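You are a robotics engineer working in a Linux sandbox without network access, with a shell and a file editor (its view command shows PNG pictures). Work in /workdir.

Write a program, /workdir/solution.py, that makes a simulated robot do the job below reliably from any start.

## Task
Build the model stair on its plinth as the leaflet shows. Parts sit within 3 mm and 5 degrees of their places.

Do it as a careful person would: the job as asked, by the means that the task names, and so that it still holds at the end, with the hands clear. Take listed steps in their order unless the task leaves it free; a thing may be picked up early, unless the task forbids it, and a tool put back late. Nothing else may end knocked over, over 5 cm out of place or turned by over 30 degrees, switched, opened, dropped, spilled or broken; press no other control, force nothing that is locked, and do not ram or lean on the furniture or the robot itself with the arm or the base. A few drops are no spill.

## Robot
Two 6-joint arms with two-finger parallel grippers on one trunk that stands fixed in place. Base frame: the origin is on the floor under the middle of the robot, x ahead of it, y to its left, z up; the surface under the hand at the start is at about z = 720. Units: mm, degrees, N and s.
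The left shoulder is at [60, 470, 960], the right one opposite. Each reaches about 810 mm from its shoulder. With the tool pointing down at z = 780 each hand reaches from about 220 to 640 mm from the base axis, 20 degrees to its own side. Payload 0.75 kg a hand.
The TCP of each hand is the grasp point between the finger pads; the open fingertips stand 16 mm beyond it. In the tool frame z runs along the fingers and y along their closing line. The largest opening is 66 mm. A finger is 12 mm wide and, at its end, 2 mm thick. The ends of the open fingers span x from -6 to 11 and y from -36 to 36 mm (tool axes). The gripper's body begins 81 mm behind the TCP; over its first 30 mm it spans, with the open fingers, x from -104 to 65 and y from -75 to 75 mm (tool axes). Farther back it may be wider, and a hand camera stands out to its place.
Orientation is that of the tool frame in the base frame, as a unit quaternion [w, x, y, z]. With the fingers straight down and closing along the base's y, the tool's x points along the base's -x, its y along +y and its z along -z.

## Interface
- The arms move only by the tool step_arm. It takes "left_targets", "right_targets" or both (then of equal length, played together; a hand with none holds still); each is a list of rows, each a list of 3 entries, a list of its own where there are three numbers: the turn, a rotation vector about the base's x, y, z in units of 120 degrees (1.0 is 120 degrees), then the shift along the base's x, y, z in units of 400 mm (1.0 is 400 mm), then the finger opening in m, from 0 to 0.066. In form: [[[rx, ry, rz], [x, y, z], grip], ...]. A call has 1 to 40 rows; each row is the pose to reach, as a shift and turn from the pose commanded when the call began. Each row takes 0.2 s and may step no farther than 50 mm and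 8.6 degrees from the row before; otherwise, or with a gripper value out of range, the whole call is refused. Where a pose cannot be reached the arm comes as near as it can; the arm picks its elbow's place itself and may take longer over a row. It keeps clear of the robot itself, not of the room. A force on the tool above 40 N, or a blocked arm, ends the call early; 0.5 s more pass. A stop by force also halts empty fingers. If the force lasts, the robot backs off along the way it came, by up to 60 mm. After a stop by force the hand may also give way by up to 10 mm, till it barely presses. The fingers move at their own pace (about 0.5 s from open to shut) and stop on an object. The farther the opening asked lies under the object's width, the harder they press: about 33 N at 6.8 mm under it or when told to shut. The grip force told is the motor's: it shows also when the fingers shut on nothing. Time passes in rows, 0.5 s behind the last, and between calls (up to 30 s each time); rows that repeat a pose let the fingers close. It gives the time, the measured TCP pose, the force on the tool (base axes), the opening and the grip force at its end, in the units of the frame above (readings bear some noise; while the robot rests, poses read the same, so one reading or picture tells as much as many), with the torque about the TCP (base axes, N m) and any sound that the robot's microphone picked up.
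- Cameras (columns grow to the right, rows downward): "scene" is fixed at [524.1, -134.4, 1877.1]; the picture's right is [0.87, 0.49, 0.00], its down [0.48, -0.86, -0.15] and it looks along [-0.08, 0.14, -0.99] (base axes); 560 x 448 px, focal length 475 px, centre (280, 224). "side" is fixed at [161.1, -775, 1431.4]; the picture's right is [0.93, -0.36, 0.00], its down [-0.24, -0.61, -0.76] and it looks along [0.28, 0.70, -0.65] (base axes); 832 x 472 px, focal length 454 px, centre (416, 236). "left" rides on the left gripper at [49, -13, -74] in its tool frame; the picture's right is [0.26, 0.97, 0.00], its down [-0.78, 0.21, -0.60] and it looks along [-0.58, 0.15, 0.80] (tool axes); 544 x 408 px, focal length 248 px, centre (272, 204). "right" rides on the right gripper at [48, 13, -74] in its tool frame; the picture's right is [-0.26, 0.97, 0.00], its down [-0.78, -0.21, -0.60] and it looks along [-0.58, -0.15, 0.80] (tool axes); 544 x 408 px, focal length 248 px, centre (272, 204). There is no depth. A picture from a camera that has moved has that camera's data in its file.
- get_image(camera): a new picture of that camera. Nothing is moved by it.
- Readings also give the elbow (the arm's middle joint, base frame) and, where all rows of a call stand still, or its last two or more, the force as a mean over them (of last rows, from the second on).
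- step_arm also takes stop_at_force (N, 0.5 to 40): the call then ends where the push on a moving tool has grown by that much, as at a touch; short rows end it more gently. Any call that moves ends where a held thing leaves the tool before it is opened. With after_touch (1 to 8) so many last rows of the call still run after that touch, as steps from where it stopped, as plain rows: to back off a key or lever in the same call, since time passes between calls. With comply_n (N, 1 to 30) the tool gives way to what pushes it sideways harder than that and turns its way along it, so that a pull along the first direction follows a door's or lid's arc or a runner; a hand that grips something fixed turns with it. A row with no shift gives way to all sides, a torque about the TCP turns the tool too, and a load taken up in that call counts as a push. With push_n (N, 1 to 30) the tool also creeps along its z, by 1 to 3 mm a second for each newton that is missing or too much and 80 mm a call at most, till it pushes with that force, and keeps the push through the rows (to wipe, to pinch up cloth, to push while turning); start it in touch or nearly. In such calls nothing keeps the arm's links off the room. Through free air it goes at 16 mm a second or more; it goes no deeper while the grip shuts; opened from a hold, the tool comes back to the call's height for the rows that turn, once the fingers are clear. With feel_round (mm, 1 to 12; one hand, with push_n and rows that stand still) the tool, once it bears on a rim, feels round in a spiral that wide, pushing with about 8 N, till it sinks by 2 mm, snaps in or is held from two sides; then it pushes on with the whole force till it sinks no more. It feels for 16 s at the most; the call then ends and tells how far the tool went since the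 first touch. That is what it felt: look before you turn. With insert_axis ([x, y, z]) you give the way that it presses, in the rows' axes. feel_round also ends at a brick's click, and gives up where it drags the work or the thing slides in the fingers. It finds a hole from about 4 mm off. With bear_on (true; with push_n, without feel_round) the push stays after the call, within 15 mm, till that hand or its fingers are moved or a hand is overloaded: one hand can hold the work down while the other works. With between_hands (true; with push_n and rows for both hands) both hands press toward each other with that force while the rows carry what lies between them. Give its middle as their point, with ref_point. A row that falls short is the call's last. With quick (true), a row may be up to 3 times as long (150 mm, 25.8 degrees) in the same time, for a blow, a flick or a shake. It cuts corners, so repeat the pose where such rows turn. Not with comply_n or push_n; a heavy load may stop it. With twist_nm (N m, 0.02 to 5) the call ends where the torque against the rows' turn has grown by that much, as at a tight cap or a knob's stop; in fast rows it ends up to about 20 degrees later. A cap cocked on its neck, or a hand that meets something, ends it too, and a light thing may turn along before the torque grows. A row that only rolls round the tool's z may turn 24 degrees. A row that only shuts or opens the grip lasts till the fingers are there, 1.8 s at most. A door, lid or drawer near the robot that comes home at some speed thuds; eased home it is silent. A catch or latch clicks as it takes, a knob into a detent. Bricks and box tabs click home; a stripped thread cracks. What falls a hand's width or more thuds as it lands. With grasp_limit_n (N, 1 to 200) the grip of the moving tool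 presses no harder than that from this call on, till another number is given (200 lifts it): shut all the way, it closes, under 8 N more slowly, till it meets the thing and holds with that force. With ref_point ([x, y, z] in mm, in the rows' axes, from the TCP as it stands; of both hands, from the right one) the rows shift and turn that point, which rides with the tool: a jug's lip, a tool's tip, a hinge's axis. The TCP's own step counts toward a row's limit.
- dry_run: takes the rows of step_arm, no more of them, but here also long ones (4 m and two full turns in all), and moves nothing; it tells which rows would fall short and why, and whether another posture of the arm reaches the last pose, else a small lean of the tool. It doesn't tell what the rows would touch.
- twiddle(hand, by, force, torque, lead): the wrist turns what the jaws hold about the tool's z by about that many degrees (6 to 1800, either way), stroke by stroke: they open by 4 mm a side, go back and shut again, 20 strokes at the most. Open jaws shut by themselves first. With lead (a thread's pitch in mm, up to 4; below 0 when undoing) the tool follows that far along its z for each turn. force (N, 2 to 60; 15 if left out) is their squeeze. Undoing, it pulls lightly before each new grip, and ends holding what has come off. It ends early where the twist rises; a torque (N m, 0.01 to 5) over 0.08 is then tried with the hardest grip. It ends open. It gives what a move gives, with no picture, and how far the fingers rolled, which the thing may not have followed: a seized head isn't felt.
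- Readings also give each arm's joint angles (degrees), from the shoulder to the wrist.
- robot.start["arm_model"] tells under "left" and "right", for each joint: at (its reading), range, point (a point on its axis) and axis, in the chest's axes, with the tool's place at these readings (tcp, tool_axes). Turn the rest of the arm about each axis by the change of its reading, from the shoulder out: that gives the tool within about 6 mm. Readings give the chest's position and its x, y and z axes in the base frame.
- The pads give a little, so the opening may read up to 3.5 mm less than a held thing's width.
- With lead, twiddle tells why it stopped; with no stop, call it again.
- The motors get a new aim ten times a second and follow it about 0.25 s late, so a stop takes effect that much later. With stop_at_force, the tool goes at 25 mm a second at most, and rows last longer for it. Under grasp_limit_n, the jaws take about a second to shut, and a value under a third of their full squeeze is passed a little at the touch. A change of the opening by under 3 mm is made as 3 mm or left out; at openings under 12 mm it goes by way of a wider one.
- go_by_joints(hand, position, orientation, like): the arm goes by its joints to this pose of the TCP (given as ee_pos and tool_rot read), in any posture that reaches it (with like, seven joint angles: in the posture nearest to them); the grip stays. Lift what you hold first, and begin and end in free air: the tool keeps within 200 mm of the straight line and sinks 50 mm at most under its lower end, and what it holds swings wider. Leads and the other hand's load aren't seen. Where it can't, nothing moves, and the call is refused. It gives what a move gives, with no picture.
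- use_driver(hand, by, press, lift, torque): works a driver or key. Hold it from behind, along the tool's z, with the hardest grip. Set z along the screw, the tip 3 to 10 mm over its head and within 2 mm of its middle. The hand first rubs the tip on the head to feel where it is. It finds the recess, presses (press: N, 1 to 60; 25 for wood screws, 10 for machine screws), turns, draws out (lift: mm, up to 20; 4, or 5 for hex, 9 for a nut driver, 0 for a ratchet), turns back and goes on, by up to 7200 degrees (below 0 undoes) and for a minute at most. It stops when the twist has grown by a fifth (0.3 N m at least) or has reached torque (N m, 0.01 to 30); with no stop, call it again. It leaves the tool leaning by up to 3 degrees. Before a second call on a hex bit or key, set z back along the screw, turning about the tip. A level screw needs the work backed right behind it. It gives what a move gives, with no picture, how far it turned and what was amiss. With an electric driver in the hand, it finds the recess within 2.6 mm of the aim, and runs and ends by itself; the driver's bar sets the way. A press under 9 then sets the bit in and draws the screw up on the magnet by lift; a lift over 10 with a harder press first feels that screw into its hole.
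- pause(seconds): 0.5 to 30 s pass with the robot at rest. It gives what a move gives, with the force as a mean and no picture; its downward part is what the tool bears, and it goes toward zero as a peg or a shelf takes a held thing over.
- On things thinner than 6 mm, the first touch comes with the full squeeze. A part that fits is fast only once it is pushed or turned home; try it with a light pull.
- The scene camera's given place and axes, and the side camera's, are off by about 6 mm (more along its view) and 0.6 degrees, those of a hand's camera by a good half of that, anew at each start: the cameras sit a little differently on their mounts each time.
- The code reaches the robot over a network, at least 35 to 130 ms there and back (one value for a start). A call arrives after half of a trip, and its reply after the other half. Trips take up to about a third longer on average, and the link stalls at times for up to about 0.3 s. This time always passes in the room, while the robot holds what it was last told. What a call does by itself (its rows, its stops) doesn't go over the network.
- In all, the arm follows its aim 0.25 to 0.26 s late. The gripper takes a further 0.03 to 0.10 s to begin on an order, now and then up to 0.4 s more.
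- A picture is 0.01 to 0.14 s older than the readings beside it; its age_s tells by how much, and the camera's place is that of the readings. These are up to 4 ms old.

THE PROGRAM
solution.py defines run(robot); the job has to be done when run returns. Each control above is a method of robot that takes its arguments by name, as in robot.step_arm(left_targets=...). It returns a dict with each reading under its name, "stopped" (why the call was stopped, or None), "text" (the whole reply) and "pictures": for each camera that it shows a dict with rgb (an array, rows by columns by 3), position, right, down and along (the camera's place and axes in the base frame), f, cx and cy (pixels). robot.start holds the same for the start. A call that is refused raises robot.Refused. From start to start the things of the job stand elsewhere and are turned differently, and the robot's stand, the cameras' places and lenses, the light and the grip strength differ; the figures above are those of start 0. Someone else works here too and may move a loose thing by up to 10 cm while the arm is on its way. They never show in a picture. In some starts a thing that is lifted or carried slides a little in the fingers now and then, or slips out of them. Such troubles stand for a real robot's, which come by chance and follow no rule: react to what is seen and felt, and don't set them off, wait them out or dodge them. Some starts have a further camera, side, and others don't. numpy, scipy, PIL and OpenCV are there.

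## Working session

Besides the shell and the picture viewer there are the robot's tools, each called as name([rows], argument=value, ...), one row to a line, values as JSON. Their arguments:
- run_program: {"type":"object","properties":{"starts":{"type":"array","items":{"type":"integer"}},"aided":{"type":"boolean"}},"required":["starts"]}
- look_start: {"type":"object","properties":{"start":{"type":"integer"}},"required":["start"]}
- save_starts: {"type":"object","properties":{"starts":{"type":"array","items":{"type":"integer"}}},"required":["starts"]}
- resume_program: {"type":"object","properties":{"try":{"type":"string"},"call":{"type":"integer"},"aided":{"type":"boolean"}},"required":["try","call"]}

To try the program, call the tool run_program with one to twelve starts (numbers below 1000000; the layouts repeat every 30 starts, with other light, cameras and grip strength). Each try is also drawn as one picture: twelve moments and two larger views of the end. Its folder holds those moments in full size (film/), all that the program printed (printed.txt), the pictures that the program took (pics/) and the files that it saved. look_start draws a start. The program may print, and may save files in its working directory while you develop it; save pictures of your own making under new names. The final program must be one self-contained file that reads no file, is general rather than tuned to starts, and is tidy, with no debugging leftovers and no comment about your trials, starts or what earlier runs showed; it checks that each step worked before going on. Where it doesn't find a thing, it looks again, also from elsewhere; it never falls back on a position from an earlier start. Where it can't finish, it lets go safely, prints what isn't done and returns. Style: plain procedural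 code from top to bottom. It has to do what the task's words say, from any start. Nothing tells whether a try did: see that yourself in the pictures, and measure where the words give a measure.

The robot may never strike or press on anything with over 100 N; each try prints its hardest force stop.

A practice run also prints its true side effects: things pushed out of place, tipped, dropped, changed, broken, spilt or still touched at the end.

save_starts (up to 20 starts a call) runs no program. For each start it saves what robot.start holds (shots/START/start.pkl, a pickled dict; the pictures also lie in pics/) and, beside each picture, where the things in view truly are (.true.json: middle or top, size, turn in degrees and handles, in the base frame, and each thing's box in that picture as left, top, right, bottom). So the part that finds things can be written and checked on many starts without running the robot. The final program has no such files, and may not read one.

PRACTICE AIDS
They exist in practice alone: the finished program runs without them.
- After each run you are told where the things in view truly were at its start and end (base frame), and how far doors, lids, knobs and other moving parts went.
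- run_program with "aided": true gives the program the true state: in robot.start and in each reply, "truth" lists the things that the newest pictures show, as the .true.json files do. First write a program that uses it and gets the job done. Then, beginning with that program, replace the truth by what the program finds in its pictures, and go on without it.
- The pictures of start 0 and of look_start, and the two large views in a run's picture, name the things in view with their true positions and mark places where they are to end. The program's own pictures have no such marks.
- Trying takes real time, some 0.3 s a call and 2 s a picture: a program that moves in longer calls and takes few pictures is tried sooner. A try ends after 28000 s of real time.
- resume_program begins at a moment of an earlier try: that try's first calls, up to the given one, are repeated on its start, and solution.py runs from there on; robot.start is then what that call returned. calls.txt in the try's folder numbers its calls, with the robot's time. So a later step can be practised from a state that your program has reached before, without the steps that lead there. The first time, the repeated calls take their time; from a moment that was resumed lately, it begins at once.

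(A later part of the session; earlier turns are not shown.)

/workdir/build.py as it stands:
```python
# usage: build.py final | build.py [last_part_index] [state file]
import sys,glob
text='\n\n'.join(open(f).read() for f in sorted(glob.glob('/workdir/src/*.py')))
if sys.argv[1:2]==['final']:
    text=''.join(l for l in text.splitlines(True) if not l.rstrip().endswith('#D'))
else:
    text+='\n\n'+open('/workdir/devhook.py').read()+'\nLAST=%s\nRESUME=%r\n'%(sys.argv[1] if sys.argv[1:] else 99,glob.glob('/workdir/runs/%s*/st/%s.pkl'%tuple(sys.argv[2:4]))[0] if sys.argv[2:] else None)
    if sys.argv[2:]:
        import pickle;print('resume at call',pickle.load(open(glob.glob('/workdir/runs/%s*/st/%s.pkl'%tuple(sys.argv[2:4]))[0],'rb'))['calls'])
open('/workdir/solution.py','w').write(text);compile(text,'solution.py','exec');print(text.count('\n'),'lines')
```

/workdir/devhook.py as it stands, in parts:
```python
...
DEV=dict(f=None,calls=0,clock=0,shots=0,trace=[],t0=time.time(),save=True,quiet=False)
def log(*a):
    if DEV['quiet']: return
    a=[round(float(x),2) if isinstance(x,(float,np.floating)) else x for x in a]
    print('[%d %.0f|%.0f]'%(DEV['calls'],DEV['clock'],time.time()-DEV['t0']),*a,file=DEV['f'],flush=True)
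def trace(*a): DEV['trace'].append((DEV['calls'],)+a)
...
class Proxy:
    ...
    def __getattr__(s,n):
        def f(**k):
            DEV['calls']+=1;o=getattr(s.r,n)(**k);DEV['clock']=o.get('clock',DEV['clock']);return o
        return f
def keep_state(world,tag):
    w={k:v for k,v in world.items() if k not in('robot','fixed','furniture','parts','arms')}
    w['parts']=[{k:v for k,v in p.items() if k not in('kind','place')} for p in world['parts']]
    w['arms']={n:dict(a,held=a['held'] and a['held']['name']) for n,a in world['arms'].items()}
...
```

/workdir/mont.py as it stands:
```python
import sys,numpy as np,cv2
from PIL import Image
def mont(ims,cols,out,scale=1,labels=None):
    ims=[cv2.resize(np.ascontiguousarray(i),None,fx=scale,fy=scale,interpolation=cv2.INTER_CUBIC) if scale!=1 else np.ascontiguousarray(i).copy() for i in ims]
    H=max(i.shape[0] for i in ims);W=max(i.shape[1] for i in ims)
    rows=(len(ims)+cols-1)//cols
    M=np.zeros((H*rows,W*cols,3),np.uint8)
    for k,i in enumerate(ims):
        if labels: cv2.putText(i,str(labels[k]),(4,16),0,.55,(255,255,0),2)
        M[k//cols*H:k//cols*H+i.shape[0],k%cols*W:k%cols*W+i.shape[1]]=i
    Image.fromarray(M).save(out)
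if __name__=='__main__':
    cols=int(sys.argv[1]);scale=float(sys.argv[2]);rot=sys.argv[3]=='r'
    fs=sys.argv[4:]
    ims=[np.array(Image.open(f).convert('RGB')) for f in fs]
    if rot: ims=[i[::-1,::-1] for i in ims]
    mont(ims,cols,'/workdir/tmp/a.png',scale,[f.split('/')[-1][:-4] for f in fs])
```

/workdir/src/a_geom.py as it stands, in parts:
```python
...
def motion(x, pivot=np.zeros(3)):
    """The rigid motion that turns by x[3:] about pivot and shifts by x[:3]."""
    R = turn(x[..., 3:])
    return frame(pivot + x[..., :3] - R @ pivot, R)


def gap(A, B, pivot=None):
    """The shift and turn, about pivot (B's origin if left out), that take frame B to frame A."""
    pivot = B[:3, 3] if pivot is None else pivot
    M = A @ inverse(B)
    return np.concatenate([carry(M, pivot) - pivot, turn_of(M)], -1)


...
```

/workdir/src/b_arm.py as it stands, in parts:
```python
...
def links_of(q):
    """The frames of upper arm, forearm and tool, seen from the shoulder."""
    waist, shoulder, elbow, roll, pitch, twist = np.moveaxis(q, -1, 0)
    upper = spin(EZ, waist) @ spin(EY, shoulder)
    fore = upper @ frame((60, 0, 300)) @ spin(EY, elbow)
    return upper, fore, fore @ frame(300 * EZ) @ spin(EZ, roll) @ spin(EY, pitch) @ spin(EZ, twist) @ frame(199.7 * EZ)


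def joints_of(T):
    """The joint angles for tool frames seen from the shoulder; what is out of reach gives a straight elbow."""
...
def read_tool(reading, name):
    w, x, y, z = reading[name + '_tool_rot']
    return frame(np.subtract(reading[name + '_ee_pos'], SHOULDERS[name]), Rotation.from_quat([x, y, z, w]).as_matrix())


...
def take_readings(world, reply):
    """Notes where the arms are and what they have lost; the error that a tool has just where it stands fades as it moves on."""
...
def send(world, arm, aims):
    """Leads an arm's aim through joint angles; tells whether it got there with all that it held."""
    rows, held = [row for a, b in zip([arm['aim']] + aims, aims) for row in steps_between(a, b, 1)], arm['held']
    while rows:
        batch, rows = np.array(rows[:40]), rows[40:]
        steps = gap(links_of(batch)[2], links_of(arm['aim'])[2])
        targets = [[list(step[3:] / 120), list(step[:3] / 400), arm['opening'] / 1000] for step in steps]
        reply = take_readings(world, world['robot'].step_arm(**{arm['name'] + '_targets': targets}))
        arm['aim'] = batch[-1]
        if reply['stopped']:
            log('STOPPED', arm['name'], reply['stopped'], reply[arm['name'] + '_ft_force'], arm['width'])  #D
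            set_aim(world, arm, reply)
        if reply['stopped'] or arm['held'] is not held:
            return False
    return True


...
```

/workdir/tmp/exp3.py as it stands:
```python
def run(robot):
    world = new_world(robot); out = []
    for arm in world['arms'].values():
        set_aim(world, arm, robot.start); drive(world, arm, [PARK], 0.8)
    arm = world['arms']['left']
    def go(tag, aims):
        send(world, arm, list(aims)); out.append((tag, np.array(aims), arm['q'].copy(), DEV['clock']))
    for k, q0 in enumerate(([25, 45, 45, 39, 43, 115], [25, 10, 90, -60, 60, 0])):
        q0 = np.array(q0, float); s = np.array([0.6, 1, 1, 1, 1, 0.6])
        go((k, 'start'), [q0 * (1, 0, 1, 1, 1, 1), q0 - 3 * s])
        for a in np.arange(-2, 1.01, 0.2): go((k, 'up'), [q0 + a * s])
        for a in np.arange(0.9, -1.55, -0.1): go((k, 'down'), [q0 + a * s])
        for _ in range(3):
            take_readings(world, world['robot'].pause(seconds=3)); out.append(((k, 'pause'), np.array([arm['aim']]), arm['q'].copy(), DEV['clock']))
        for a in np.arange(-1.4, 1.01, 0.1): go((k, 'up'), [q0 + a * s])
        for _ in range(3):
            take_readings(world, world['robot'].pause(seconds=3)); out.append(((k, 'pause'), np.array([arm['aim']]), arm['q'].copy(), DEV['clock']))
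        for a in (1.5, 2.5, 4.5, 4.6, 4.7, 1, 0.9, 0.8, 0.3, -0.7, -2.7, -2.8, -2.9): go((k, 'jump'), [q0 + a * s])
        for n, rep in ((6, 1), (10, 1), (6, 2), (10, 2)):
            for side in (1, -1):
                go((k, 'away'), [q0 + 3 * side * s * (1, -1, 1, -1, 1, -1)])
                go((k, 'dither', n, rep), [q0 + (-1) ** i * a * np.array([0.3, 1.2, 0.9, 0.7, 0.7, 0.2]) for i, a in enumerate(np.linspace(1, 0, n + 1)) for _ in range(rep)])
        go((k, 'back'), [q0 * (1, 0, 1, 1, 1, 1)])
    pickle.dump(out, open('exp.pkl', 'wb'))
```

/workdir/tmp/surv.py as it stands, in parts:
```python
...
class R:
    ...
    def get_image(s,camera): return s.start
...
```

View /workdir/tmp/a.png

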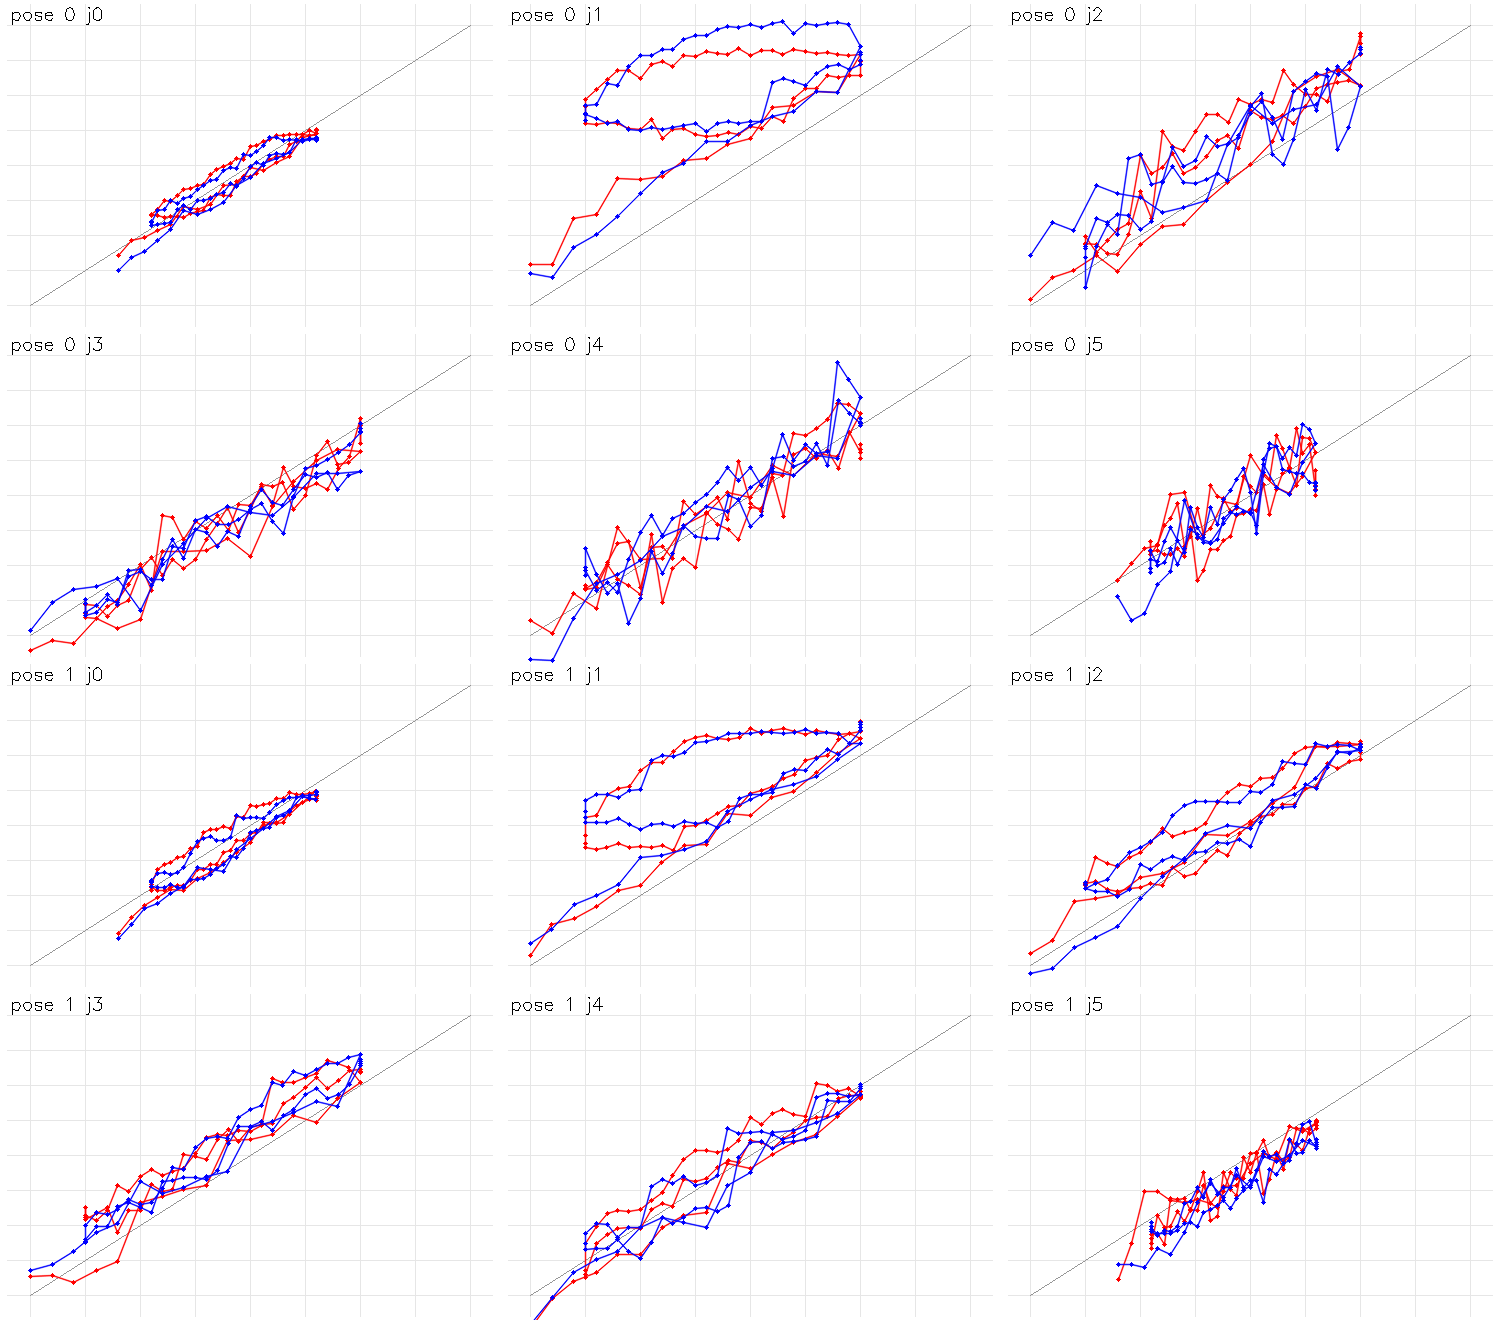

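```bash
cd /workdir; cat > tmp/e4.py <<'E'
import sys;sys.path.insert(0,'/workdir')
from dev import *
np.set_printoptions(precision=3,suppress=True,linewidth=220)
L=pickle.load(open('runs/008_start0/log.pkl','rb'))
o=L[40][2];print(o.keys());print(o['text'][:1500]);print(o['reading']['text'][:1500])
for i in range(40,60):
    o=L[i][2];rd=o['reading'];p=o['pictures']['left']
    J=np.array(rd['left_joint angles']);J=np.array([-J[0],J[1],J[3],-J[4],J[5],-J[6]])
    q=joints_of(read_tool(rd,'left'))
    print(rd['left_ee_pos'],rd['left_tool_rot'],J,q-J,p['position'],np.array(p['along']), rd['right_ee_pos'],rd['right_tool_rot'])
E
OMP_NUM_THREADS=1 python3 tmp/e4.py
```

```text
dict_keys(['stopped', 'text', 'taken', 'pictures', 'reading', 'cmd'])
taken
clock: 203.8
left_ee_pos: [543.3, 117.9, 821.5]
left_tool_rot: [0.038, -0.659, 0.71, -0.246]
left_ft_force: [-6.0, 3.7, 3.6]
left_torque: [-0.02, -0.18, -0.02]
left_width: 66.0
left_finger_force: 0.1
left_joint angles: [35.6, 41.1, 0.0, 79.0, 2.7, 31.1, 119.3]
left_elbow: [257.1, 329.3, 1146.9]
right_ee_pos: [299.0, -298.9, 1009.4]
right_tool_rot: [-0.002, 0.0, 1.0, 0.005]
right_ft_force: [3.2, 2.3, 0.1]
right_torque: [0.08, -0.05, 0.02]
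right_width: 66.0
right_finger_force: 0.1
right_joint angles: [35.3, -11.4, 0.0, 112.3, 0.5, 79.0, 35.1]
right_elbow: [59.0, -471.0, 1266.1]
left joints allow a turn about the tool's z of: [290.0, -50.0]
chest position: [-0.0, -0.0, 960.2]
chest axes: [[1.0, 0.0, 0.0], [0.0, 1.0, 0.0], [0.0, 0.0, 1.0]]
[543.3, 117.9, 821.5] [0.038, -0.659, 0.71, -0.246] [ -35.6   41.1   79.    -2.7   31.1 -119.3] [-0.038 -0.064  0.06   0.169  0.034 -0.24 ] [521.2  93.8 903.8] [ 0.238  0.312 -0.92 ] [299.0, -298.9, 1009.4] [-0.002, 0.0, 1.0, 0.005]
[543.4, 118.5, 821.5] [0.038, -0.659, 0.71, -0.246] [ -35.6   41.1   79.    -2.7   31.1 -119.2] [ 0.025 -0.111  0.15   0.108 -0.007 -0.232] [521.5  94.2 903.6] [ 0.238  0.312 -0.92 ] [298.9, -298.9, 1009.4] [-0.002, 0.0, 1.0, 0.005]
[543.7, 118.9, 821.4] [0.038, -0.659, 0.71, -0.246] [ -35.5   41.1   79.    -2.8   31.1 -119.1] [-0.018 -0.098  0.149  0.154 -0.016 -0.235] [521.6  94.6 903.6] [ 0.238  0.313 -0.919] [298.9, -299.0, 1009.3] [-0.002, 0.0, 1.0, 0.005]
[543.7, 118.9, 821.2] [0.037, -0.659, 0.71, -0.245] [ -35.5   41.2   79.    -2.8   31.2 -119.1] [ 0.016 -0.129  0.012 -0.031  0.087 -0.072] [521.7  94.6 903.5] [ 0.238  0.313 -0.92 ] [298.8, -299.0, 1009.3] [-0.002, 0.0, 1.0, 0.005]
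[543.8, 119.0, 821.1] [0.038, -0.659, 0.71, -0.245] [ -35.5   41.2   79.    -2.8   31.2 -119.1] [-0.011 -0.125  0.031  0.2    0.036 -0.265] [521.7  94.7 903.4] [ 0.238  0.313 -0.92 ] [298.8, -299.0, 1009.3] [-0.002, 0.0, 1.0, 0.005]
[543.8, 119.0, 821.0] [0.038, -0.659, 0.71, -0.245] [ -35.5   41.2   78.9   -2.8   31.2 -119.1] [-0.011 -0.114  0.134  0.2    0.023 -0.264] [521.8  94.7 903.2] [ 0.237  0.313 -0.92 ] [298.8, -299.1, 1009.3] [-0.002, 0.0, 1.0, 0.005]
[544.2, 119.5, 820.6] [0.038, -0.659, 0.71, -0.245] [ -35.4   41.2   78.9   -2.9   31.2 -118.9] [-0.038 -0.067  0.132  0.229 -0.018 -0.339] [522.1  95.1 903.1] [ 0.238  0.313 -0.919] [298.7, -299.1, 1009.3] [-0.002, 0.0, 1.0, 0.005]
[544.2, 119.5, 820.4] [0.038, -0.659, 0.71, -0.245] [ -35.4   41.2   78.9   -2.9   31.2 -118.9] [-0.038 -0.047  0.136  0.227 -0.043 -0.336] [522.4  94.9 902.9] [ 0.238  0.313 -0.919] [298.7, -299.1, 1009.2] [-0.002, 0.0, 1.0, 0.005]
[544.3, 119.6, 820.3] [0.038, -0.659, 0.71, -0.245] [ -35.4   41.2   78.9   -2.9   31.2 -118.9] [-0.022 -0.033  0.131  0.211 -0.051 -0.309] [522.5  94.9 902.7] [ 0.238  0.313 -0.919] [298.7, -299.1, 1009.2] [-0.002, 0.0, 1.0, 0.005]
[543.7, 119.8, 819.0] [0.037, -0.659, 0.711, -0.243] [ -35.4   41.4   78.9   -2.9   31.4 -118.9] [-0.01  -0.109  0.084  0.054 -0.063 -0.106] [522.3  95.1 901.3] [ 0.234  0.316 -0.92 ] [298.6, -299.2, 1009.2] [-0.002, 0.0, 1.0, 0.004]
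[544.0, 119.7, 819.1] [0.037, -0.659, 0.711, -0.243] [ -35.4   41.4   78.8   -2.9   31.4 -118.9] [ 0.001 -0.067  0.079  0.05  -0.001 -0.095] [522.5  95.1 901.4] [ 0.234  0.315 -0.92 ] [298.6, -299.2, 1009.2] [-0.002, 0.0, 1.0, 0.004]
[544.6, 120.0, 819.3] [0.037, -0.659, 0.711, -0.243] [ -35.3   41.5   78.7   -2.9   31.4 -118.8] [-0.032 -0.132  0.067 -0.005  0.079 -0.09 ] [523.1  95.4 901.5] [ 0.235  0.316 -0.919] [298.6, -299.2, 1009.2] [-0.002, 0.0, 1.0, 0.004]
[544.8, 119.9, 819.4] [0.037, -0.659, 0.711, -0.243] [ -35.3   41.5   78.6   -2.9   31.5 -118.8] [-0.028 -0.103  0.09  -0.005  0.028 -0.089] [523.3  95.3 901.6] [ 0.235  0.315 -0.919] [298.6, -299.2, 1009.2] [-0.002, 0.0, 1.0, 0.004]
[544.9, 119.9, 819.4] [0.037, -0.659, 0.711, -0.243] [ -35.3   41.5   78.6   -2.9   31.5 -118.8] [-0.021 -0.089  0.062 -0.01   0.042 -0.079] [523.5  95.2 901.6] [ 0.235  0.315 -0.919] [298.5, -299.2, 1009.2] [-0.002, 0.0, 1.0, 0.004]
[545.6, 120.1, 819.2] [0.037, -0.659, 0.711, -0.243] [ -35.3   41.6   78.4   -3.    31.6 -118.7] [ 0.043 -0.088  0.112  0.036 -0.005 -0.077] [524.   95.4 901.7] [ 0.235  0.315 -0.919] [298.5, -299.2, 1009.2] [-0.002, 0.0, 1.0, 0.004]
[545.8, 120.0, 819.3] [0.037, -0.659, 0.711, -0.243] [ -35.3   41.6   78.3   -3.    31.6 -118.7] [ 0.047 -0.06   0.134  0.037  0.044 -0.076] [524.2  95.3 901.8] [ 0.235  0.315 -0.919] [298.5, -299.3, 1009.3] [-0.002, 0.0, 1.0, 0.004]
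[546.0, 120.0, 819.4] [0.037, -0.659, 0.711, -0.243] [ -35.3   41.6   78.3   -3.    31.6 -118.7] [ 0.06  -0.041  0.076  0.028  0.084 -0.058] [524.4  95.3 901.9] [ 0.235  0.315 -0.919] [298.5, -299.3, 1009.3] [-0.002, 0.0, 1.0, 0.004]
[546.0, 120.0, 819.4] [0.037, -0.659, 0.711, -0.243] [ -35.3   41.7   78.2   -3.    31.7 -118.7] [ 0.06  -0.141  0.176  0.028 -0.016 -0.058] [524.5  95.2 901.9] [ 0.235  0.315 -0.919] [298.5, -299.3, 1009.3] [-0.002, 0.0, 1.0, 0.004]
[546.1, 120.0, 818.8] [0.037, -0.659, 0.711, -0.243] [ -35.3   41.7   78.2   -3.    31.7 -118.7] [ 0.067 -0.066  0.162  0.017 -0.077 -0.041] [524.3  95.3 901.2] [ 0.234  0.316 -0.919] [298.5, -299.3, 1009.3] [-0.002, 0.0, 1.0, 0.004]
[546.8, 120.2, 819.0] [0.037, -0.659, 0.711, -0.243] [ -35.2   41.8   78.1   -3.    31.7 -118.6] [ 0.031 -0.105  0.101 -0.033  0.026 -0.045] [525.1  95.1 901.3] [ 0.235  0.316 -0.919] [298.5, -299.3, 1009.3] [-0.002, 0.0, 1.0, 0.004]
```

```bash
cd /workdir; python3 - <<'E'
s=open('devhook.py').read()
s=s.replace("DEV['clock']=o.get('clock',DEV['clock']);return o","""DEV['clock']=o.get('clock',DEV['clock'])
            r={a:b for a,b in o.items() if a not in('pictures','text') and not a.startswith('chest')}
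            r['cams']={c:{a:b for a,b in p.items() if a!='rgb'} for c,p in (o.get('pictures') or {}).items()} if n=='get_image' else None
            w=DEV.get('world');trace(n,k if n!='step_arm' else {a:len(b) if isinstance(b,list) else b for a,b in k.items()},r,DEV.pop('batch',None),w and {a['name']:(a['held'] and a['held']['name']) for a in w['arms'].values()})
            return o""")
open('devhook.py','w').write(s)
s=open('src/b_arm.py').read()
s=s.replace("        reply = take_readings(world, world['robot'].step_arm(","        DEV['batch'] = batch  #D\n        reply = take_readings(world, world['robot'].step_arm(")
open('src/b_arm.py','w').write(s)
s=open('tmp/exp3.py').read()
s=s.replace("    pickle.dump(out, open('exp.pkl', 'wb'))","    pickle.dump(out, open('exp.pkl', 'wb'));pickle.dump(DEV['trace'],open('trace.pkl','wb'))")
s=s.replace("""        for a in np.arange(-1.4, 1.01, 0.1): go""","""        for _ in range(3): world['robot'].get_image(camera='left');world['robot'].pause(seconds=1)
        for a in np.arange(-1.4, 1.01, 0.1): go""")
open('tmp/exp3.py','w').write(s)
E
python3 build.py >/dev/null; cat tmp/exp3.py >> solution.py
```

```text
(no output)
```

run_program(starts=[3])

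```text
start 3: the program ran to its end; ended at 283 s after 222 calls; force stops 0; side effects: none; picture: runs/027_start3/film.png
truly, at the start (base frame, mm): plain string middle [615.0, -310.0, 790.0], turned -90.0 degrees; bored string middle [675.0, -310.0, 790.0], turned -90.0 degrees; riser middle [615.0, 322.0, 739.0], turned -90.0 degrees; tread middle [454.0, 394.0, 732.0], turned -85.0 degrees; spindle middle [505.0, -235.0, 786.0], turned -90.0 degrees; riser middle [615.0, 284.0, 739.0], turned -90.0 degrees; tread middle [448.0, 302.0, 732.0], turned -86.0 degrees; spindle middle [505.0, -275.0, 786.0], turned -90.0 degrees; riser middle [615.0, 246.0, 739.0], turned -90.0 degrees; tread middle [439.0, 216.0, 732.0], turned -93.0 degrees; spindle middle [505.0, -315.0, 786.0], turned -90.0 degrees; riser middle [615.0, 208.0, 739.0], turned -90.0 degrees; tread middle [467.0, 137.0, 732.0], turned -90.0 degrees; spindle middle [505.0, -355.0, 786.0], turned -90.0 degrees; handrail middle [528.0, -53.0, 728.0], turned -89.0 degrees; short newel post middle [457.0, -430.0, 804.0], turned -90.0 degrees
truly, at the end (base frame, mm): plain string middle [615.0, -310.0, 790.0], turned -90.0 degrees; bored string middle [675.0, -310.0, 790.0], turned -90.0 degrees; riser middle [615.0, 322.0, 739.0], turned -90.0 degrees; tread middle [454.0, 394.0, 732.0], turned -85.0 degrees; spindle middle [505.0, -235.0, 786.0], turned -90.0 degrees; riser middle [615.0, 284.0, 739.0], turned -90.0 degrees; tread middle [448.0, 302.0, 732.0], turned -86.0 degrees; spindle middle [505.0, -275.0, 786.0], turned -90.0 degrees; riser middle [615.0, 246.0, 739.0], turned -90.0 degrees; tread middle [439.0, 216.0, 732.0], turned -93.0 degrees; spindle middle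 [505.0, -315.0, 786.0], turned -90.0 degrees; riser middle [615.0, 208.0, 739.0], turned -90.0 degrees; tread middle [467.0, 137.0, 732.0], turned -90.0 degrees; spindle middle [505.0, -355.0, 786.0], turned -90.0 degrees; handrail middle [528.0, -53.0, 728.0], turned -89.0 degrees; short newel post middle [457.0, -430.0, 804.0], turned -90.0 degrees
```

```bash
cd /workdir; cat > tmp/e5.py <<'E'
import sys;sys.path.insert(0,'/workdir')
from dev import *
np.set_printoptions(precision=2,suppress=True,linewidth=220,sign=' ',floatmode='fixed')
T=pickle.load(open('runs/027_start3/trace.pkl','rb'))
def JJ(rd,n='left'):
    J=np.array(rd[n+'_joint angles']);s=-1 if n=='left' else 1;return np.array([s*J[0],J[1],J[3],s*J[4],J[5],s*J[6]])
q0=np.array([25, 45, 45, 39, 43, 115])
for i,n,k,r,b,h in T[int(sys.argv[1]):int(sys.argv[2])]:
    if n=='get_image': p=r['cams']['left'];print(i,'img',p['position'],p['along'],p['right']);continue
    q=joints_of(read_tool(r,'left'))
    print(i,n[:4],None if b is None else b[-1]-q0,'J',JJ(r)-q0,'q-J',q-JJ(r),r['left_ee_pos'],r['left_tool_rot'])
E
OMP_NUM_THREADS=1 python3 tmp/e5.py 28 70
```

```text
29 step [ 0.12  0.20  0.20  0.20  0.20  0.12] J [ 0.30  2.00  1.00  0.00  0.30  0.50] q-J [ 0.01 -0.12  0.00 -0.12  0.10  0.01] [655.2, 846.8, 992.2] [-0.167, 0.718, 0.519, 0.432]
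30 step [ 0.06  0.10  0.10  0.10  0.10  0.06] J [ 0.10  1.90  0.90  0.10  0.30 -0.20] q-J [ 0.05 -0.08  0.21 -0.01 -0.02  0.02] [656.2, 845.3, 992.6] [-0.165, 0.716, 0.521, 0.434]
31 step [ 0.00  0.00  0.00  0.00  0.00  0.00] J [ 0.10  1.90  0.90  0.10  0.00 -0.20] q-J [ 0.08 -0.13  0.21 -0.19 -0.03  0.13] [657.0, 845.2, 993.5] [-0.163, 0.716, 0.52, 0.436]
32 step [-0.06 -0.10 -0.10 -0.10 -0.10 -0.06] J [ 0.10  1.90  0.90 -0.30  0.00  0.00] q-J [ 0.03 -0.14  0.17 -0.04 -0.05 -0.00] [657.7, 844.2, 993.6] [-0.161, 0.716, 0.52, 0.436]
33 step [-0.12 -0.20 -0.20 -0.20 -0.20 -0.12] J [ 0.00  1.90  0.30 -0.20 -0.30 -0.10] q-J [ 0.01 -0.08  0.07 -0.00  0.04 -0.11] [660.4, 843.8, 998.9] [-0.159, 0.713, 0.519, 0.443]
34 step [-0.18 -0.30 -0.30 -0.30 -0.30 -0.18] J [-0.10  1.80  0.00 -0.40  0.30 -0.20] q-J [-0.03 -0.13  0.27  0.08 -0.09 -0.05] [660.1, 842.4, 1000.4] [-0.159, 0.713, 0.521, 0.442]
35 step [-0.24 -0.40 -0.40 -0.40 -0.40 -0.24] J [-0.10  1.80  0.00 -0.80  0.00  0.10] q-J [-0.03 -0.11  0.14 -0.13 -0.03  0.07] [661.5, 841.4, 1000.8] [-0.155, 0.714, 0.52, 0.443]
36 step [-0.30 -0.50 -0.50 -0.50 -0.50 -0.30] J [-0.20  1.80 -0.20 -0.30 -0.40 -0.70] q-J [ 0.08 -0.09  0.10 -0.15 -0.01  0.13] [662.7, 842.3, 1003.8] [-0.154, 0.71, 0.521, 0.449]
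37 step [-0.36 -0.60 -0.60 -0.60 -0.60 -0.36] J [-0.20  1.70 -0.10 -0.90 -0.20  0.00] q-J [ 0.04 -0.04 -0.03 -0.09  0.05  0.04] [662.6, 841.1, 1003.4] [-0.153, 0.712, 0.52, 0.446]
38 step [-0.42 -0.70 -0.70 -0.70 -0.70 -0.42] J [-0.20  1.70 -0.40 -1.10 -0.80 -0.10] q-J [ 0.01 -0.15  0.14 -0.10  0.02 -0.01] [664.9, 840.3, 1006.7] [-0.148, 0.71, 0.519, 0.452]
39 step [-0.48 -0.80 -0.80 -0.80 -0.80 -0.48] J [-0.30  1.60 -0.40 -1.10 -0.70 -0.10] q-J [-0.03 -0.08  0.16  0.01  0.01 -0.17] [665.4, 839.0, 1006.9] [-0.148, 0.71, 0.519, 0.452]
40 step [-0.54 -0.90 -0.90 -0.90 -0.90 -0.54] J [-0.50  1.50 -0.40 -1.00 -0.80 -0.80] q-J [ 0.09 -0.15  0.19 -0.15 -0.09 -0.01] [666.4, 837.8, 1009.1] [-0.144, 0.707, 0.521, 0.455]
41 step [-0.60 -1.00 -1.00 -1.00 -1.00 -0.60] J [-0.50  1.40 -0.60 -1.20 -0.70 -0.50] q-J [ 0.05 -0.10  0.16 -0.04 -0.10 -0.08] [666.8, 837.5, 1011.1] [-0.144, 0.707, 0.52, 0.456]
42 step [-0.66 -1.10 -1.10 -1.10 -1.10 -0.66] J [-0.60  1.30 -0.70 -1.00 -1.10 -0.80] q-J [ 0.03 -0.08  0.11  0.02  0.01 -0.06] [668.4, 836.6, 1014.2] [-0.143, 0.706, 0.519, 0.461]
43 step [-0.72 -1.20 -1.20 -1.20 -1.20 -0.72] J [-0.60  1.30 -1.00 -1.80 -0.80 -0.20] q-J [ 0.01 -0.04  0.08 -0.05  0.14 -0.03] [668.6, 835.4, 1014.3] [-0.14, 0.707, 0.52, 0.458]
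44 step [-0.78 -1.30 -1.30 -1.30 -1.30 -0.78] J [-0.70  1.30 -1.00 -1.20 -0.90 -0.90] q-J [-0.02 -0.12  0.12 -0.18  0.06  0.10] [669.4, 834.7, 1015.9] [-0.14, 0.705, 0.52, 0.461]
45 step [-0.84 -1.40 -1.40 -1.40 -1.40 -0.84] J [-0.80  1.20 -1.00 -1.70 -1.10 -0.70] q-J [ 0.03 -0.09  0.05  0.02  0.08 -0.04] [670.5, 833.6, 1017.3] [-0.137, 0.705, 0.52, 0.463]
46 step [-0.90 -1.50 -1.50 -1.50 -1.50 -0.90] J [-0.80  1.10 -1.50 -1.70 -1.10 -0.70] q-J [ 0.02  0.04 -0.08 -0.05  0.10  0.09] [671.7, 833.8, 1021.7] [-0.136, 0.703, 0.519, 0.467]
47 paus None J [-0.80  0.80 -1.10 -1.20 -1.50 -1.20] q-J [ 0.08 -0.20  0.35 -0.09 -0.24  0.00] [671.1, 834.0, 1024.0] [-0.135, 0.701, 0.518, 0.471]
48 paus None J [-0.80  0.70 -1.00 -1.10 -1.50 -1.20] q-J [-0.00 -0.02 -0.11 -0.17  0.13  0.04] [671.2, 833.7, 1025.1] [-0.136, 0.701, 0.519, 0.471]
49 paus None J [-0.80  0.60 -1.00 -1.10 -1.50 -1.20] q-J [-0.01 -0.11  0.20 -0.01 -0.09 -0.07] [671.1, 833.4, 1025.7] [-0.136, 0.701, 0.518, 0.472]
50 img [  622.40   817.20  1098.50] [ 0.54  0.13 -0.83] [ 0.83 -0.26  0.49]
51 paus None J [-0.80  0.60 -1.00 -1.10 -1.60 -1.20] q-J [ 0.01 -0.16  0.20 -0.20 -0.02  0.04] [671.1, 833.3, 1026.1] [-0.135, 0.701, 0.518, 0.472]
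52 img [  622.40   817.10  1098.80] [ 0.54  0.13 -0.83] [ 0.83 -0.26  0.49]
53 paus None J [-0.80  0.50 -0.90 -1.10 -1.60 -1.20] q-J [-0.02 -0.04  0.06  0.03  0.07 -0.13] [671.0, 833.4, 1026.4] [-0.136, 0.7, 0.518, 0.472]
54 img [  622.00   817.10  1099.20] [ 0.54  0.13 -0.83] [ 0.83 -0.26  0.49]
55 paus None J [-0.80  0.50 -0.90 -1.10 -1.60 -1.20] q-J [-0.03 -0.06  0.01 -0.01  0.12 -0.09] [671.0, 833.3, 1026.8] [-0.136, 0.7, 0.518, 0.472]
56 step [-0.84 -1.40 -1.40 -1.40 -1.40 -0.84] J [-0.80  0.40 -0.90 -1.20 -1.30 -1.10] q-J [-0.01  0.05 -0.10 -0.23  0.07  0.20] [670.6, 833.2, 1026.6] [-0.136, 0.701, 0.518, 0.47]
57 step [-0.78 -1.30 -1.30 -1.30 -1.30 -0.78] J [-0.80  0.50 -0.90 -1.30 -1.40 -1.10] q-J [-0.02 -0.04 -0.13 -0.13  0.19  0.19] [670.7, 833.1, 1026.6] [-0.136, 0.701, 0.518, 0.47]
58 step [-0.72 -1.20 -1.20 -1.20 -1.20 -0.72] J [-0.80  0.40 -0.70 -1.30 -1.40 -1.00] q-J [-0.03  0.03 -0.07  0.02  0.21 -0.06] [670.1, 833.1, 1025.1] [-0.137, 0.702, 0.519, 0.469]
59 step [-0.66 -1.10 -1.10 -1.10 -1.10 -0.66] J [-0.80  0.40 -0.60 -1.20 -1.40 -0.80] q-J [ 0.05 -0.13  0.27  0.07 -0.11 -0.17] [669.5, 833.6, 1024.5] [-0.138, 0.703, 0.517, 0.469]
60 step [-0.60 -1.00 -1.00 -1.00 -1.00 -0.60] J [-0.70  0.40  0.00 -0.90 -1.10 -0.90] q-J [-0.04 -0.13  0.20  0.04 -0.05 -0.14] [667.3, 834.0, 1020.0] [-0.142, 0.705, 0.518, 0.463]
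61 step [-0.54 -0.90 -0.90 -0.90 -0.90 -0.54] J [-0.70  0.40 -0.10 -0.80 -1.00 -1.10] q-J [-0.02 -0.14  0.29  0.01 -0.09 -0.11] [667.0, 834.3, 1020.2] [-0.142, 0.704, 0.519, 0.463]
62 step [-0.48 -0.80 -0.80 -0.80 -0.80 -0.48] J [-0.70  0.40  0.00 -0.60 -1.10 -0.90] q-J [-0.02 -0.06  0.03 -0.10  0.06 -0.02] [667.1, 834.7, 1020.5] [-0.144, 0.705, 0.517, 0.463]
63 step [-0.42 -0.70 -0.70 -0.70 -0.70 -0.42] J [-0.50  0.40  0.30 -0.60 -1.30 -0.60] q-J [ 0.06 -0.11  0.19 -0.05 -0.14  0.02] [665.6, 837.1, 1018.4] [-0.146, 0.707, 0.515, 0.462]
64 step [-0.36 -0.60 -0.60 -0.60 -0.60 -0.36] J [-0.40  0.40  0.20 -0.70 -0.90 -0.50] q-J [-0.08 -0.06  0.02 -0.01  0.13  0.04] [664.5, 837.2, 1018.5] [-0.148, 0.707, 0.517, 0.459]
65 step [-0.30 -0.50 -0.50 -0.50 -0.50 -0.30] J [-0.30  0.40  0.30 -0.60 -1.00 -0.40] q-J [-0.05 -0.01 -0.01 -0.00  0.10 -0.07] [663.9, 838.6, 1017.7] [-0.149, 0.707, 0.517, 0.459]
66 step [-0.24 -0.40 -0.40 -0.40 -0.40 -0.24] J [-0.30  0.40  0.20 -0.60 -0.30 -0.30] q-J [-0.04 -0.04 -0.04 -0.14  0.08  0.01] [662.2, 838.9, 1017.6] [-0.151, 0.707, 0.519, 0.455]
67 step [-0.18 -0.30 -0.30 -0.30 -0.30 -0.18] J [-0.30  0.40  0.10 -0.40 -0.30 -0.50] q-J [-0.02 -0.04  0.06 -0.15  0.03  0.11] [662.1, 839.4, 1017.9] [-0.152, 0.707, 0.519, 0.456]
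68 step [-0.12 -0.20 -0.20 -0.20 -0.20 -0.12] J [-0.20  0.40  0.40 -0.40 -0.50 -0.40] q-J [ 0.04  0.02  0.01 -0.09  0.03  0.06] [661.2, 840.9, 1015.7] [-0.153, 0.708, 0.519, 0.455]
69 step [-0.06 -0.10 -0.10 -0.10 -0.10 -0.06] J [-0.10  0.50  0.50 -0.50 -0.40  0.00] q-J [-0.06 -0.20  0.27  0.10 -0.08 -0.09] [660.4, 840.7, 1014.6] [-0.155, 0.71, 0.517, 0.453]
70 step [ 0.00  0.00  0.00  0.00  0.00  0.00] J [-0.10  0.60  0.40  0.00 -0.30 -0.40] q-J [-0.02 -0.06  0.03 -0.13  0.15  0.02] [659.8, 842.1, 1014.0] [-0.157, 0.708, 0.519, 0.452]
```

```bash
cd /workdir; cat > tmp/e6.py <<'E'
import sys;sys.path.insert(0,'/workdir')
from dev import *
np.set_printoptions(precision=2,suppress=True,linewidth=220,sign=' ',floatmode='fixed')
T=pickle.load(open('runs/027_start3/trace.pkl','rb'))
def JJ(rd,n='left'):
    J=np.array(rd[n+'_joint angles']);s=-1 if n=='left' else 1;return np.array([s*J[0],J[1],J[3],s*J[4],J[5],s*J[6]])
aim=None;rows=[]
for i,n,k,r,b,h in T[8:]:
    if n=='get_image': continue
    prev=aim
    if b is not None: aim=b[-1]
    A=links_of(aim)[2]
    Jac=np.array([joints_of(motion(np.eye(6)[c]*0.1,A[:3,3])@A)-aim for c in range(6)]).T*10
    d=JJ(r)-aim
    if int(sys.argv[1])<=i<int(sys.argv[2]):
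        print(i,n[:4],'step',gap(A,links_of(prev)[2]),'J-aim',d,'pose err',gap(links_of(JJ(r))[2],A), r['clock'])
E
OMP_NUM_THREADS=1 python3 tmp/e6.py 12 50;OMP_NUM_THREADS=1 python3 tmp/e6.py 140 165
```

```text
12 step step [-1.50  1.69 -4.16  0.01  0.67  0.19] J-aim [-0.32  0.90 -0.10 -0.40  0.50  0.18] pose err [  2.20  -3.26 -11.87  -0.77   1.04  -0.11] 23.6
13 step step [-1.53  1.67 -4.15  0.01  0.67  0.19] J-aim [-0.14  0.70  0.10 -0.50  0.20  0.26] pose err [  1.37  -1.93 -10.50  -0.72   0.84  -0.16] 24.6
14 step step [-1.56  1.66 -4.14  0.01  0.67  0.19] J-aim [-0.26  0.80  0.00 -0.30  0.20 -0.16] pose err [  2.20  -2.76 -10.65  -0.75   0.63  -0.05] 25.4
15 step step [-1.59  1.64 -4.12  0.01  0.67  0.18] J-aim [-0.08  0.60  0.70 -0.30 -0.20 -0.18] pose err [  0.70  -1.72 -12.84  -0.84   0.79  -0.11] 26.4
16 step step [-1.62  1.62 -4.11  0.00  0.67  0.18] J-aim [-0.20  0.50  0.60  0.00 -0.40 -0.30] pose err [ 1.86 -2.54 -9.99 -0.48  0.51 -0.29] 27.1
17 step step [-1.65  1.61 -4.09  0.00  0.67  0.18] J-aim [-0.22  0.40  0.50 -0.20  0.00 -0.42] pose err [ 1.05 -2.88 -9.06 -0.76  0.44  0.01] 28.0
18 step step [-1.68  1.59 -4.08  0.00  0.67  0.18] J-aim [-0.24  0.50  0.30 -0.10 -0.10 -0.04] pose err [ 1.80 -2.77 -8.38 -0.42  0.58 -0.28] 28.8
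19 step step [-1.71  1.58 -4.06  0.00  0.67  0.18] J-aim [-0.26  0.40  0.70  0.30 -0.20 -0.76] pose err [ 1.05 -2.75 -9.43 -0.48  0.45  0.02] 29.8
20 step step [-1.74  1.56 -4.05 -0.00  0.67  0.18] J-aim [-0.18  0.40  0.70  0.10 -0.30 -0.38] pose err [ 0.91 -2.32 -9.54 -0.46  0.56 -0.16] 30.6
21 step step [-1.77  1.54 -4.03 -0.00  0.67  0.18] J-aim [-0.30  1.00  0.00 -0.10  0.50 -0.10] pose err [  1.17  -2.80 -13.22  -0.72   1.14   0.08] 31.5
22 step step [ 0.89 -0.77  2.01  0.00 -0.34 -0.09] J-aim [-0.24  1.10  0.10  0.00  0.60 -0.04] pose err [  0.28  -2.04 -15.24  -0.72   1.48   0.17] 32.3
23 step step [ 0.88 -0.77  2.02  0.00 -0.34 -0.09] J-aim [-0.18  1.20 -0.30  0.00  0.70 -0.08] pose err [  0.49  -0.96 -13.60  -0.64   1.25   0.31] 33.1
24 step step [ 0.87 -0.78  2.02  0.00 -0.34 -0.09] J-aim [-0.12  1.30  0.20 -0.10  0.20 -0.02] pose err [  0.73  -1.12 -17.90  -0.80   1.44   0.02] 33.9
25 step step [ 0.87 -0.78  2.03 -0.00 -0.34 -0.09] J-aim [-0.06  1.40  0.60  0.00  0.10  0.04] pose err [ -0.16  -0.71 -21.86  -0.87   1.91  -0.02] 34.8
26 step step [ 0.86 -0.79  2.03 -0.00 -0.34 -0.09] J-aim [ 0.00  1.50  0.60  0.10  0.10 -0.30] pose err [ -0.52   0.14 -22.94  -0.97   1.80   0.23] 35.6
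27 step step [ 0.85 -0.79  2.03 -0.00 -0.34 -0.09] J-aim [ 0.06  1.60  0.60 -0.10 -0.10 -0.14] pose err [ -0.07   0.39 -24.12  -1.06   1.78   0.08] 36.5
28 step step [ 0.84 -0.79  2.04 -0.00 -0.34 -0.09] J-aim [ 0.12  1.70  0.70 -0.30  0.00  0.32] pose err [ -0.70   0.68 -26.61  -1.15   2.27  -0.05] 37.3
29 step step [ 0.84 -0.80  2.04 -0.00 -0.34 -0.09] J-aim [ 0.18  1.80  0.80 -0.20  0.10  0.38] pose err [ -1.54   1.47 -28.65  -1.14   2.60   0.04] 38.1
30 step step [ 0.83 -0.80  2.04 -0.00 -0.34 -0.09] J-aim [ 0.04  1.80  0.80  0.00  0.20 -0.26] pose err [ -0.98   0.44 -28.56  -1.29   2.32   0.31] 38.9
31 step step [ 0.82 -0.81  2.05 -0.00 -0.34 -0.09] J-aim [ 0.10  1.90  0.90  0.10  0.00 -0.20] pose err [ -0.92   1.12 -30.05  -1.19   2.44   0.21] 39.7
32 step step [ 0.82 -0.81  2.05 -0.00 -0.34 -0.09] J-aim [ 0.16  2.00  1.00 -0.20  0.10  0.06] pose err [ -1.45   1.25 -32.69  -1.45   2.75   0.19] 40.5
33 step step [ 0.81 -0.81  2.06 -0.00 -0.34 -0.09] J-aim [ 0.12  2.10  0.50  0.00 -0.10  0.02] pose err [  0.38   1.62 -29.41  -1.05   2.30   0.05] 41.4
34 step step [ 0.80 -0.82  2.06 -0.00 -0.34 -0.09] J-aim [ 0.08  2.10  0.30 -0.10  0.60 -0.02] pose err [ -0.84   1.54 -29.37  -1.30   2.55   0.47] 42.3
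35 step step [ 0.79 -0.82  2.06 -0.00 -0.34 -0.09] J-aim [ 0.14  2.20  0.40 -0.40  0.40  0.34] pose err [ -0.47   1.56 -31.45  -1.42   2.71   0.21] 43.1
36 step step [ 0.79 -0.83  2.07 -0.00 -0.34 -0.09] J-aim [ 0.10  2.30  0.30  0.20  0.10 -0.40] pose err [  0.55   2.19 -30.46  -1.14   2.24   0.37] 44.1
37 step step [ 0.78 -0.83  2.07 -0.00 -0.34 -0.09] J-aim [ 0.16  2.30  0.50 -0.30  0.40  0.36] pose err [ -0.61   1.97 -33.35  -1.40   2.95   0.22] 45.0
38 step step [ 0.77 -0.83  2.07 -0.00 -0.34 -0.09] J-aim [ 0.22  2.40  0.30 -0.40 -0.10  0.32] pose err [  1.04   2.46 -32.20  -1.30   2.43  -0.01] 45.8
39 step step [ 0.76 -0.84  2.08 -0.00 -0.34 -0.09] J-aim [ 0.18  2.40  0.40 -0.30  0.10  0.38] pose err [  0.56   2.26 -33.25  -1.28   2.75   0.04] 46.6
40 step step [ 0.75 -0.84  2.08 -0.00 -0.34 -0.09] J-aim [ 0.04  2.40  0.50 -0.10  0.10 -0.26] pose err [  1.23   1.07 -33.76  -1.46   2.49   0.24] 47.4
41 step step [ 0.75 -0.85  2.08 -0.01 -0.34 -0.09] J-aim [ 0.10  2.40  0.40 -0.20  0.30  0.10] pose err [  0.63   1.75 -33.54  -1.39   2.75   0.23] 48.2
42 step step [ 0.74 -0.85  2.09 -0.01 -0.34 -0.10] J-aim [ 0.06  2.40  0.40  0.10  0.00 -0.14] pose err [  1.60   1.73 -32.52  -1.14   2.50   0.13] 49.3
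43 step step [ 0.73 -0.85  2.09 -0.01 -0.34 -0.10] J-aim [ 0.12  2.50  0.20 -0.60  0.40  0.52] pose err [  1.15   1.61 -34.02  -1.52   2.85   0.08] 50.1
44 step step [ 0.72 -0.86  2.09 -0.01 -0.34 -0.10] J-aim [ 0.08  2.60  0.30  0.10  0.40 -0.12] pose err [  0.89   2.38 -35.05  -1.30   2.89   0.39] 50.9
45 step step [ 0.72 -0.86  2.10 -0.01 -0.34 -0.10] J-aim [ 0.04  2.60  0.40 -0.30  0.30  0.14] pose err [  1.65   1.20 -36.22  -1.53   2.92   0.14] 51.7
46 step step [ 0.71 -0.87  2.10 -0.01 -0.34 -0.10] J-aim [ 0.10  2.60  0.00 -0.20  0.40  0.20] pose err [  1.69   2.40 -33.17  -1.28   2.71   0.24] 52.5
47 paus step [ 0.00  0.00 -0.00  0.00  0.00 -0.00] J-aim [ 0.10  2.30  0.40  0.30  0.00 -0.30] pose err [  1.46   2.60 -31.07  -0.99   2.38   0.26] 56.1
48 paus step [ 0.00  0.00 -0.00  0.00  0.00 -0.00] J-aim [ 0.10  2.20  0.50  0.40  0.00 -0.30] pose err [  1.12   2.65 -30.48  -0.90   2.42   0.26] 59.8
49 paus step [ 0.00  0.00 -0.00  0.00  0.00 -0.00] J-aim [ 0.10  2.10  0.50  0.40  0.00 -0.30] pose err [  1.01   2.61 -29.25  -0.86   2.33   0.26] 63.4
140 step step [ 0.44 -0.36  1.81 -0.01 -0.23  0.07] J-aim [ 0.30  1.50  0.30  0.60  0.40 -0.30] pose err [  0.21   3.29 -16.46  -0.58   2.19   0.00] 177.2
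141 step step [ 0.43 -0.36  1.81 -0.01 -0.23  0.07] J-aim [ 0.26  1.60  0.30  0.50  0.40 -0.24] pose err [  0.62   2.92 -17.08  -0.67   2.21  -0.05] 178.0
142 step step [ 0.43 -0.37  1.81 -0.01 -0.23  0.07] J-aim [ 0.12  1.70  0.40  0.60  0.50 -0.18] pose err [  0.45   1.51 -18.89  -0.65   2.44  -0.32] 178.8
143 step step [ 0.42 -0.37  1.82 -0.01 -0.23  0.07] J-aim [ 0.08  1.70  0.50  0.70  0.30 -0.42] pose err [  0.64   1.71 -19.78  -0.70   2.61  -0.09] 179.7
144 step step [ 0.41 -0.37  1.82 -0.01 -0.23  0.07] J-aim [ 0.14  1.80  0.60  0.40  0.30 -0.16] pose err [  0.89   1.89 -20.55  -0.87   2.54  -0.11] 180.5
145 step step [ 0.40 -0.37  1.82 -0.02 -0.23  0.07] J-aim [ 0.20  1.80  0.70  0.50  0.40 -0.10] pose err [  0.30   2.18 -21.51  -0.81   2.68  -0.18] 181.3
146 step step [ 0.40 -0.38  1.83 -0.02 -0.23  0.07] J-aim [ 0.26  1.90  0.50  0.50  0.50 -0.24] pose err [  0.79   2.80 -21.12  -0.90   2.70  -0.13] 182.1
147 step step [ 0.39 -0.38  1.83 -0.02 -0.23  0.07] J-aim [ 0.32  1.90  0.50  0.20  0.60  0.02] pose err [  0.90   2.76 -20.40  -1.02   2.48  -0.24] 183.0
148 step step [ 0.38 -0.38  1.83 -0.02 -0.23  0.07] J-aim [ 0.28  2.00  0.60  0.30  0.70 -0.02] pose err [  0.64   2.25 -22.23  -1.07   2.77  -0.36] 183.8
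149 step step [ 0.37 -0.39  1.84 -0.02 -0.23  0.07] J-aim [-0.06  1.70  0.60  0.50  0.00 -0.26] pose err [  1.86   1.08 -19.97  -0.69   2.43  -0.01] 184.6
150 step step [ 0.37 -0.39  1.84 -0.02 -0.23  0.07] J-aim [-0.10  1.80  0.70  0.70  0.10 -0.50] pose err [  1.51   0.69 -22.07  -0.79   2.85  -0.05] 185.5
151 step step [ 0.36 -0.39  1.84 -0.02 -0.23  0.07] J-aim [-0.04  1.80  0.70  0.30  0.20 -0.14] pose err [  1.71   0.53 -21.10  -0.92   2.55  -0.19] 186.3
152 step step [ 0.35 -0.39  1.85 -0.02 -0.23  0.07] J-aim [ 0.02  1.90  0.40  0.50  0.30 -0.48] pose err [  2.23   1.47 -20.54  -0.94   2.66  -0.08] 187.2
153 step step [ 0.34 -0.40  1.85 -0.02 -0.23  0.07] J-aim [ 0.08  1.70  0.50  0.60  0.30 -0.42] pose err [  1.47   1.85 -19.75  -0.76   2.58  -0.06] 188.0
154 step step [ 0.34 -0.40  1.85 -0.02 -0.23  0.07] J-aim [-0.06  1.80  0.60  0.70  0.30 -0.36] pose err [  1.59   0.73 -21.57  -0.70   2.77  -0.25] 188.8
155 step step [ 0.33 -0.40  1.86 -0.02 -0.23  0.07] J-aim [ 0.00  1.90  0.60  0.40  0.40 -0.20] pose err [  1.89   0.78 -21.72  -0.93   2.70  -0.31] 189.6
156 paus step [ 0.00  0.00  0.00  0.00  0.00  0.00] J-aim [ 0.00  1.80  0.50  0.40  0.40 -0.20] pose err [  1.91   0.78 -20.18  -0.85   2.52  -0.31] 193.2
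157 paus step [ 0.00  0.00  0.00  0.00  0.00  0.00] J-aim [ 0.00  1.70  0.40  0.40  0.40 -0.20] pose err [  1.92   0.79 -18.65  -0.76   2.33  -0.31] 196.8
158 paus step [ 0.00  0.00  0.00  0.00  0.00  0.00] J-aim [ 0.00  1.60  0.40  0.40  0.40 -0.20] pose err [  1.70   0.69 -17.78  -0.72   2.24  -0.31] 200.4
160 paus step [ 0.00  0.00  0.00  0.00  0.00  0.00] J-aim [ 0.00  1.60  0.30  0.40  0.40 -0.20] pose err [  1.93   0.79 -17.11  -0.68   2.15  -0.31] 202.2
162 paus step [ 0.00  0.00  0.00  0.00  0.00  0.00] J-aim [ 0.00  1.60  0.30  0.40  0.40 -0.20] pose err [  1.93   0.79 -17.11  -0.68   2.15  -0.31] 203.9
164 paus step [ 0.00  0.00  0.00  0.00  0.00  0.00] J-aim [ 0.00  1.50  0.30  0.40  0.40 -0.20] pose err [  1.70   0.69 -16.24  -0.64   2.06  -0.31] 205.7
```

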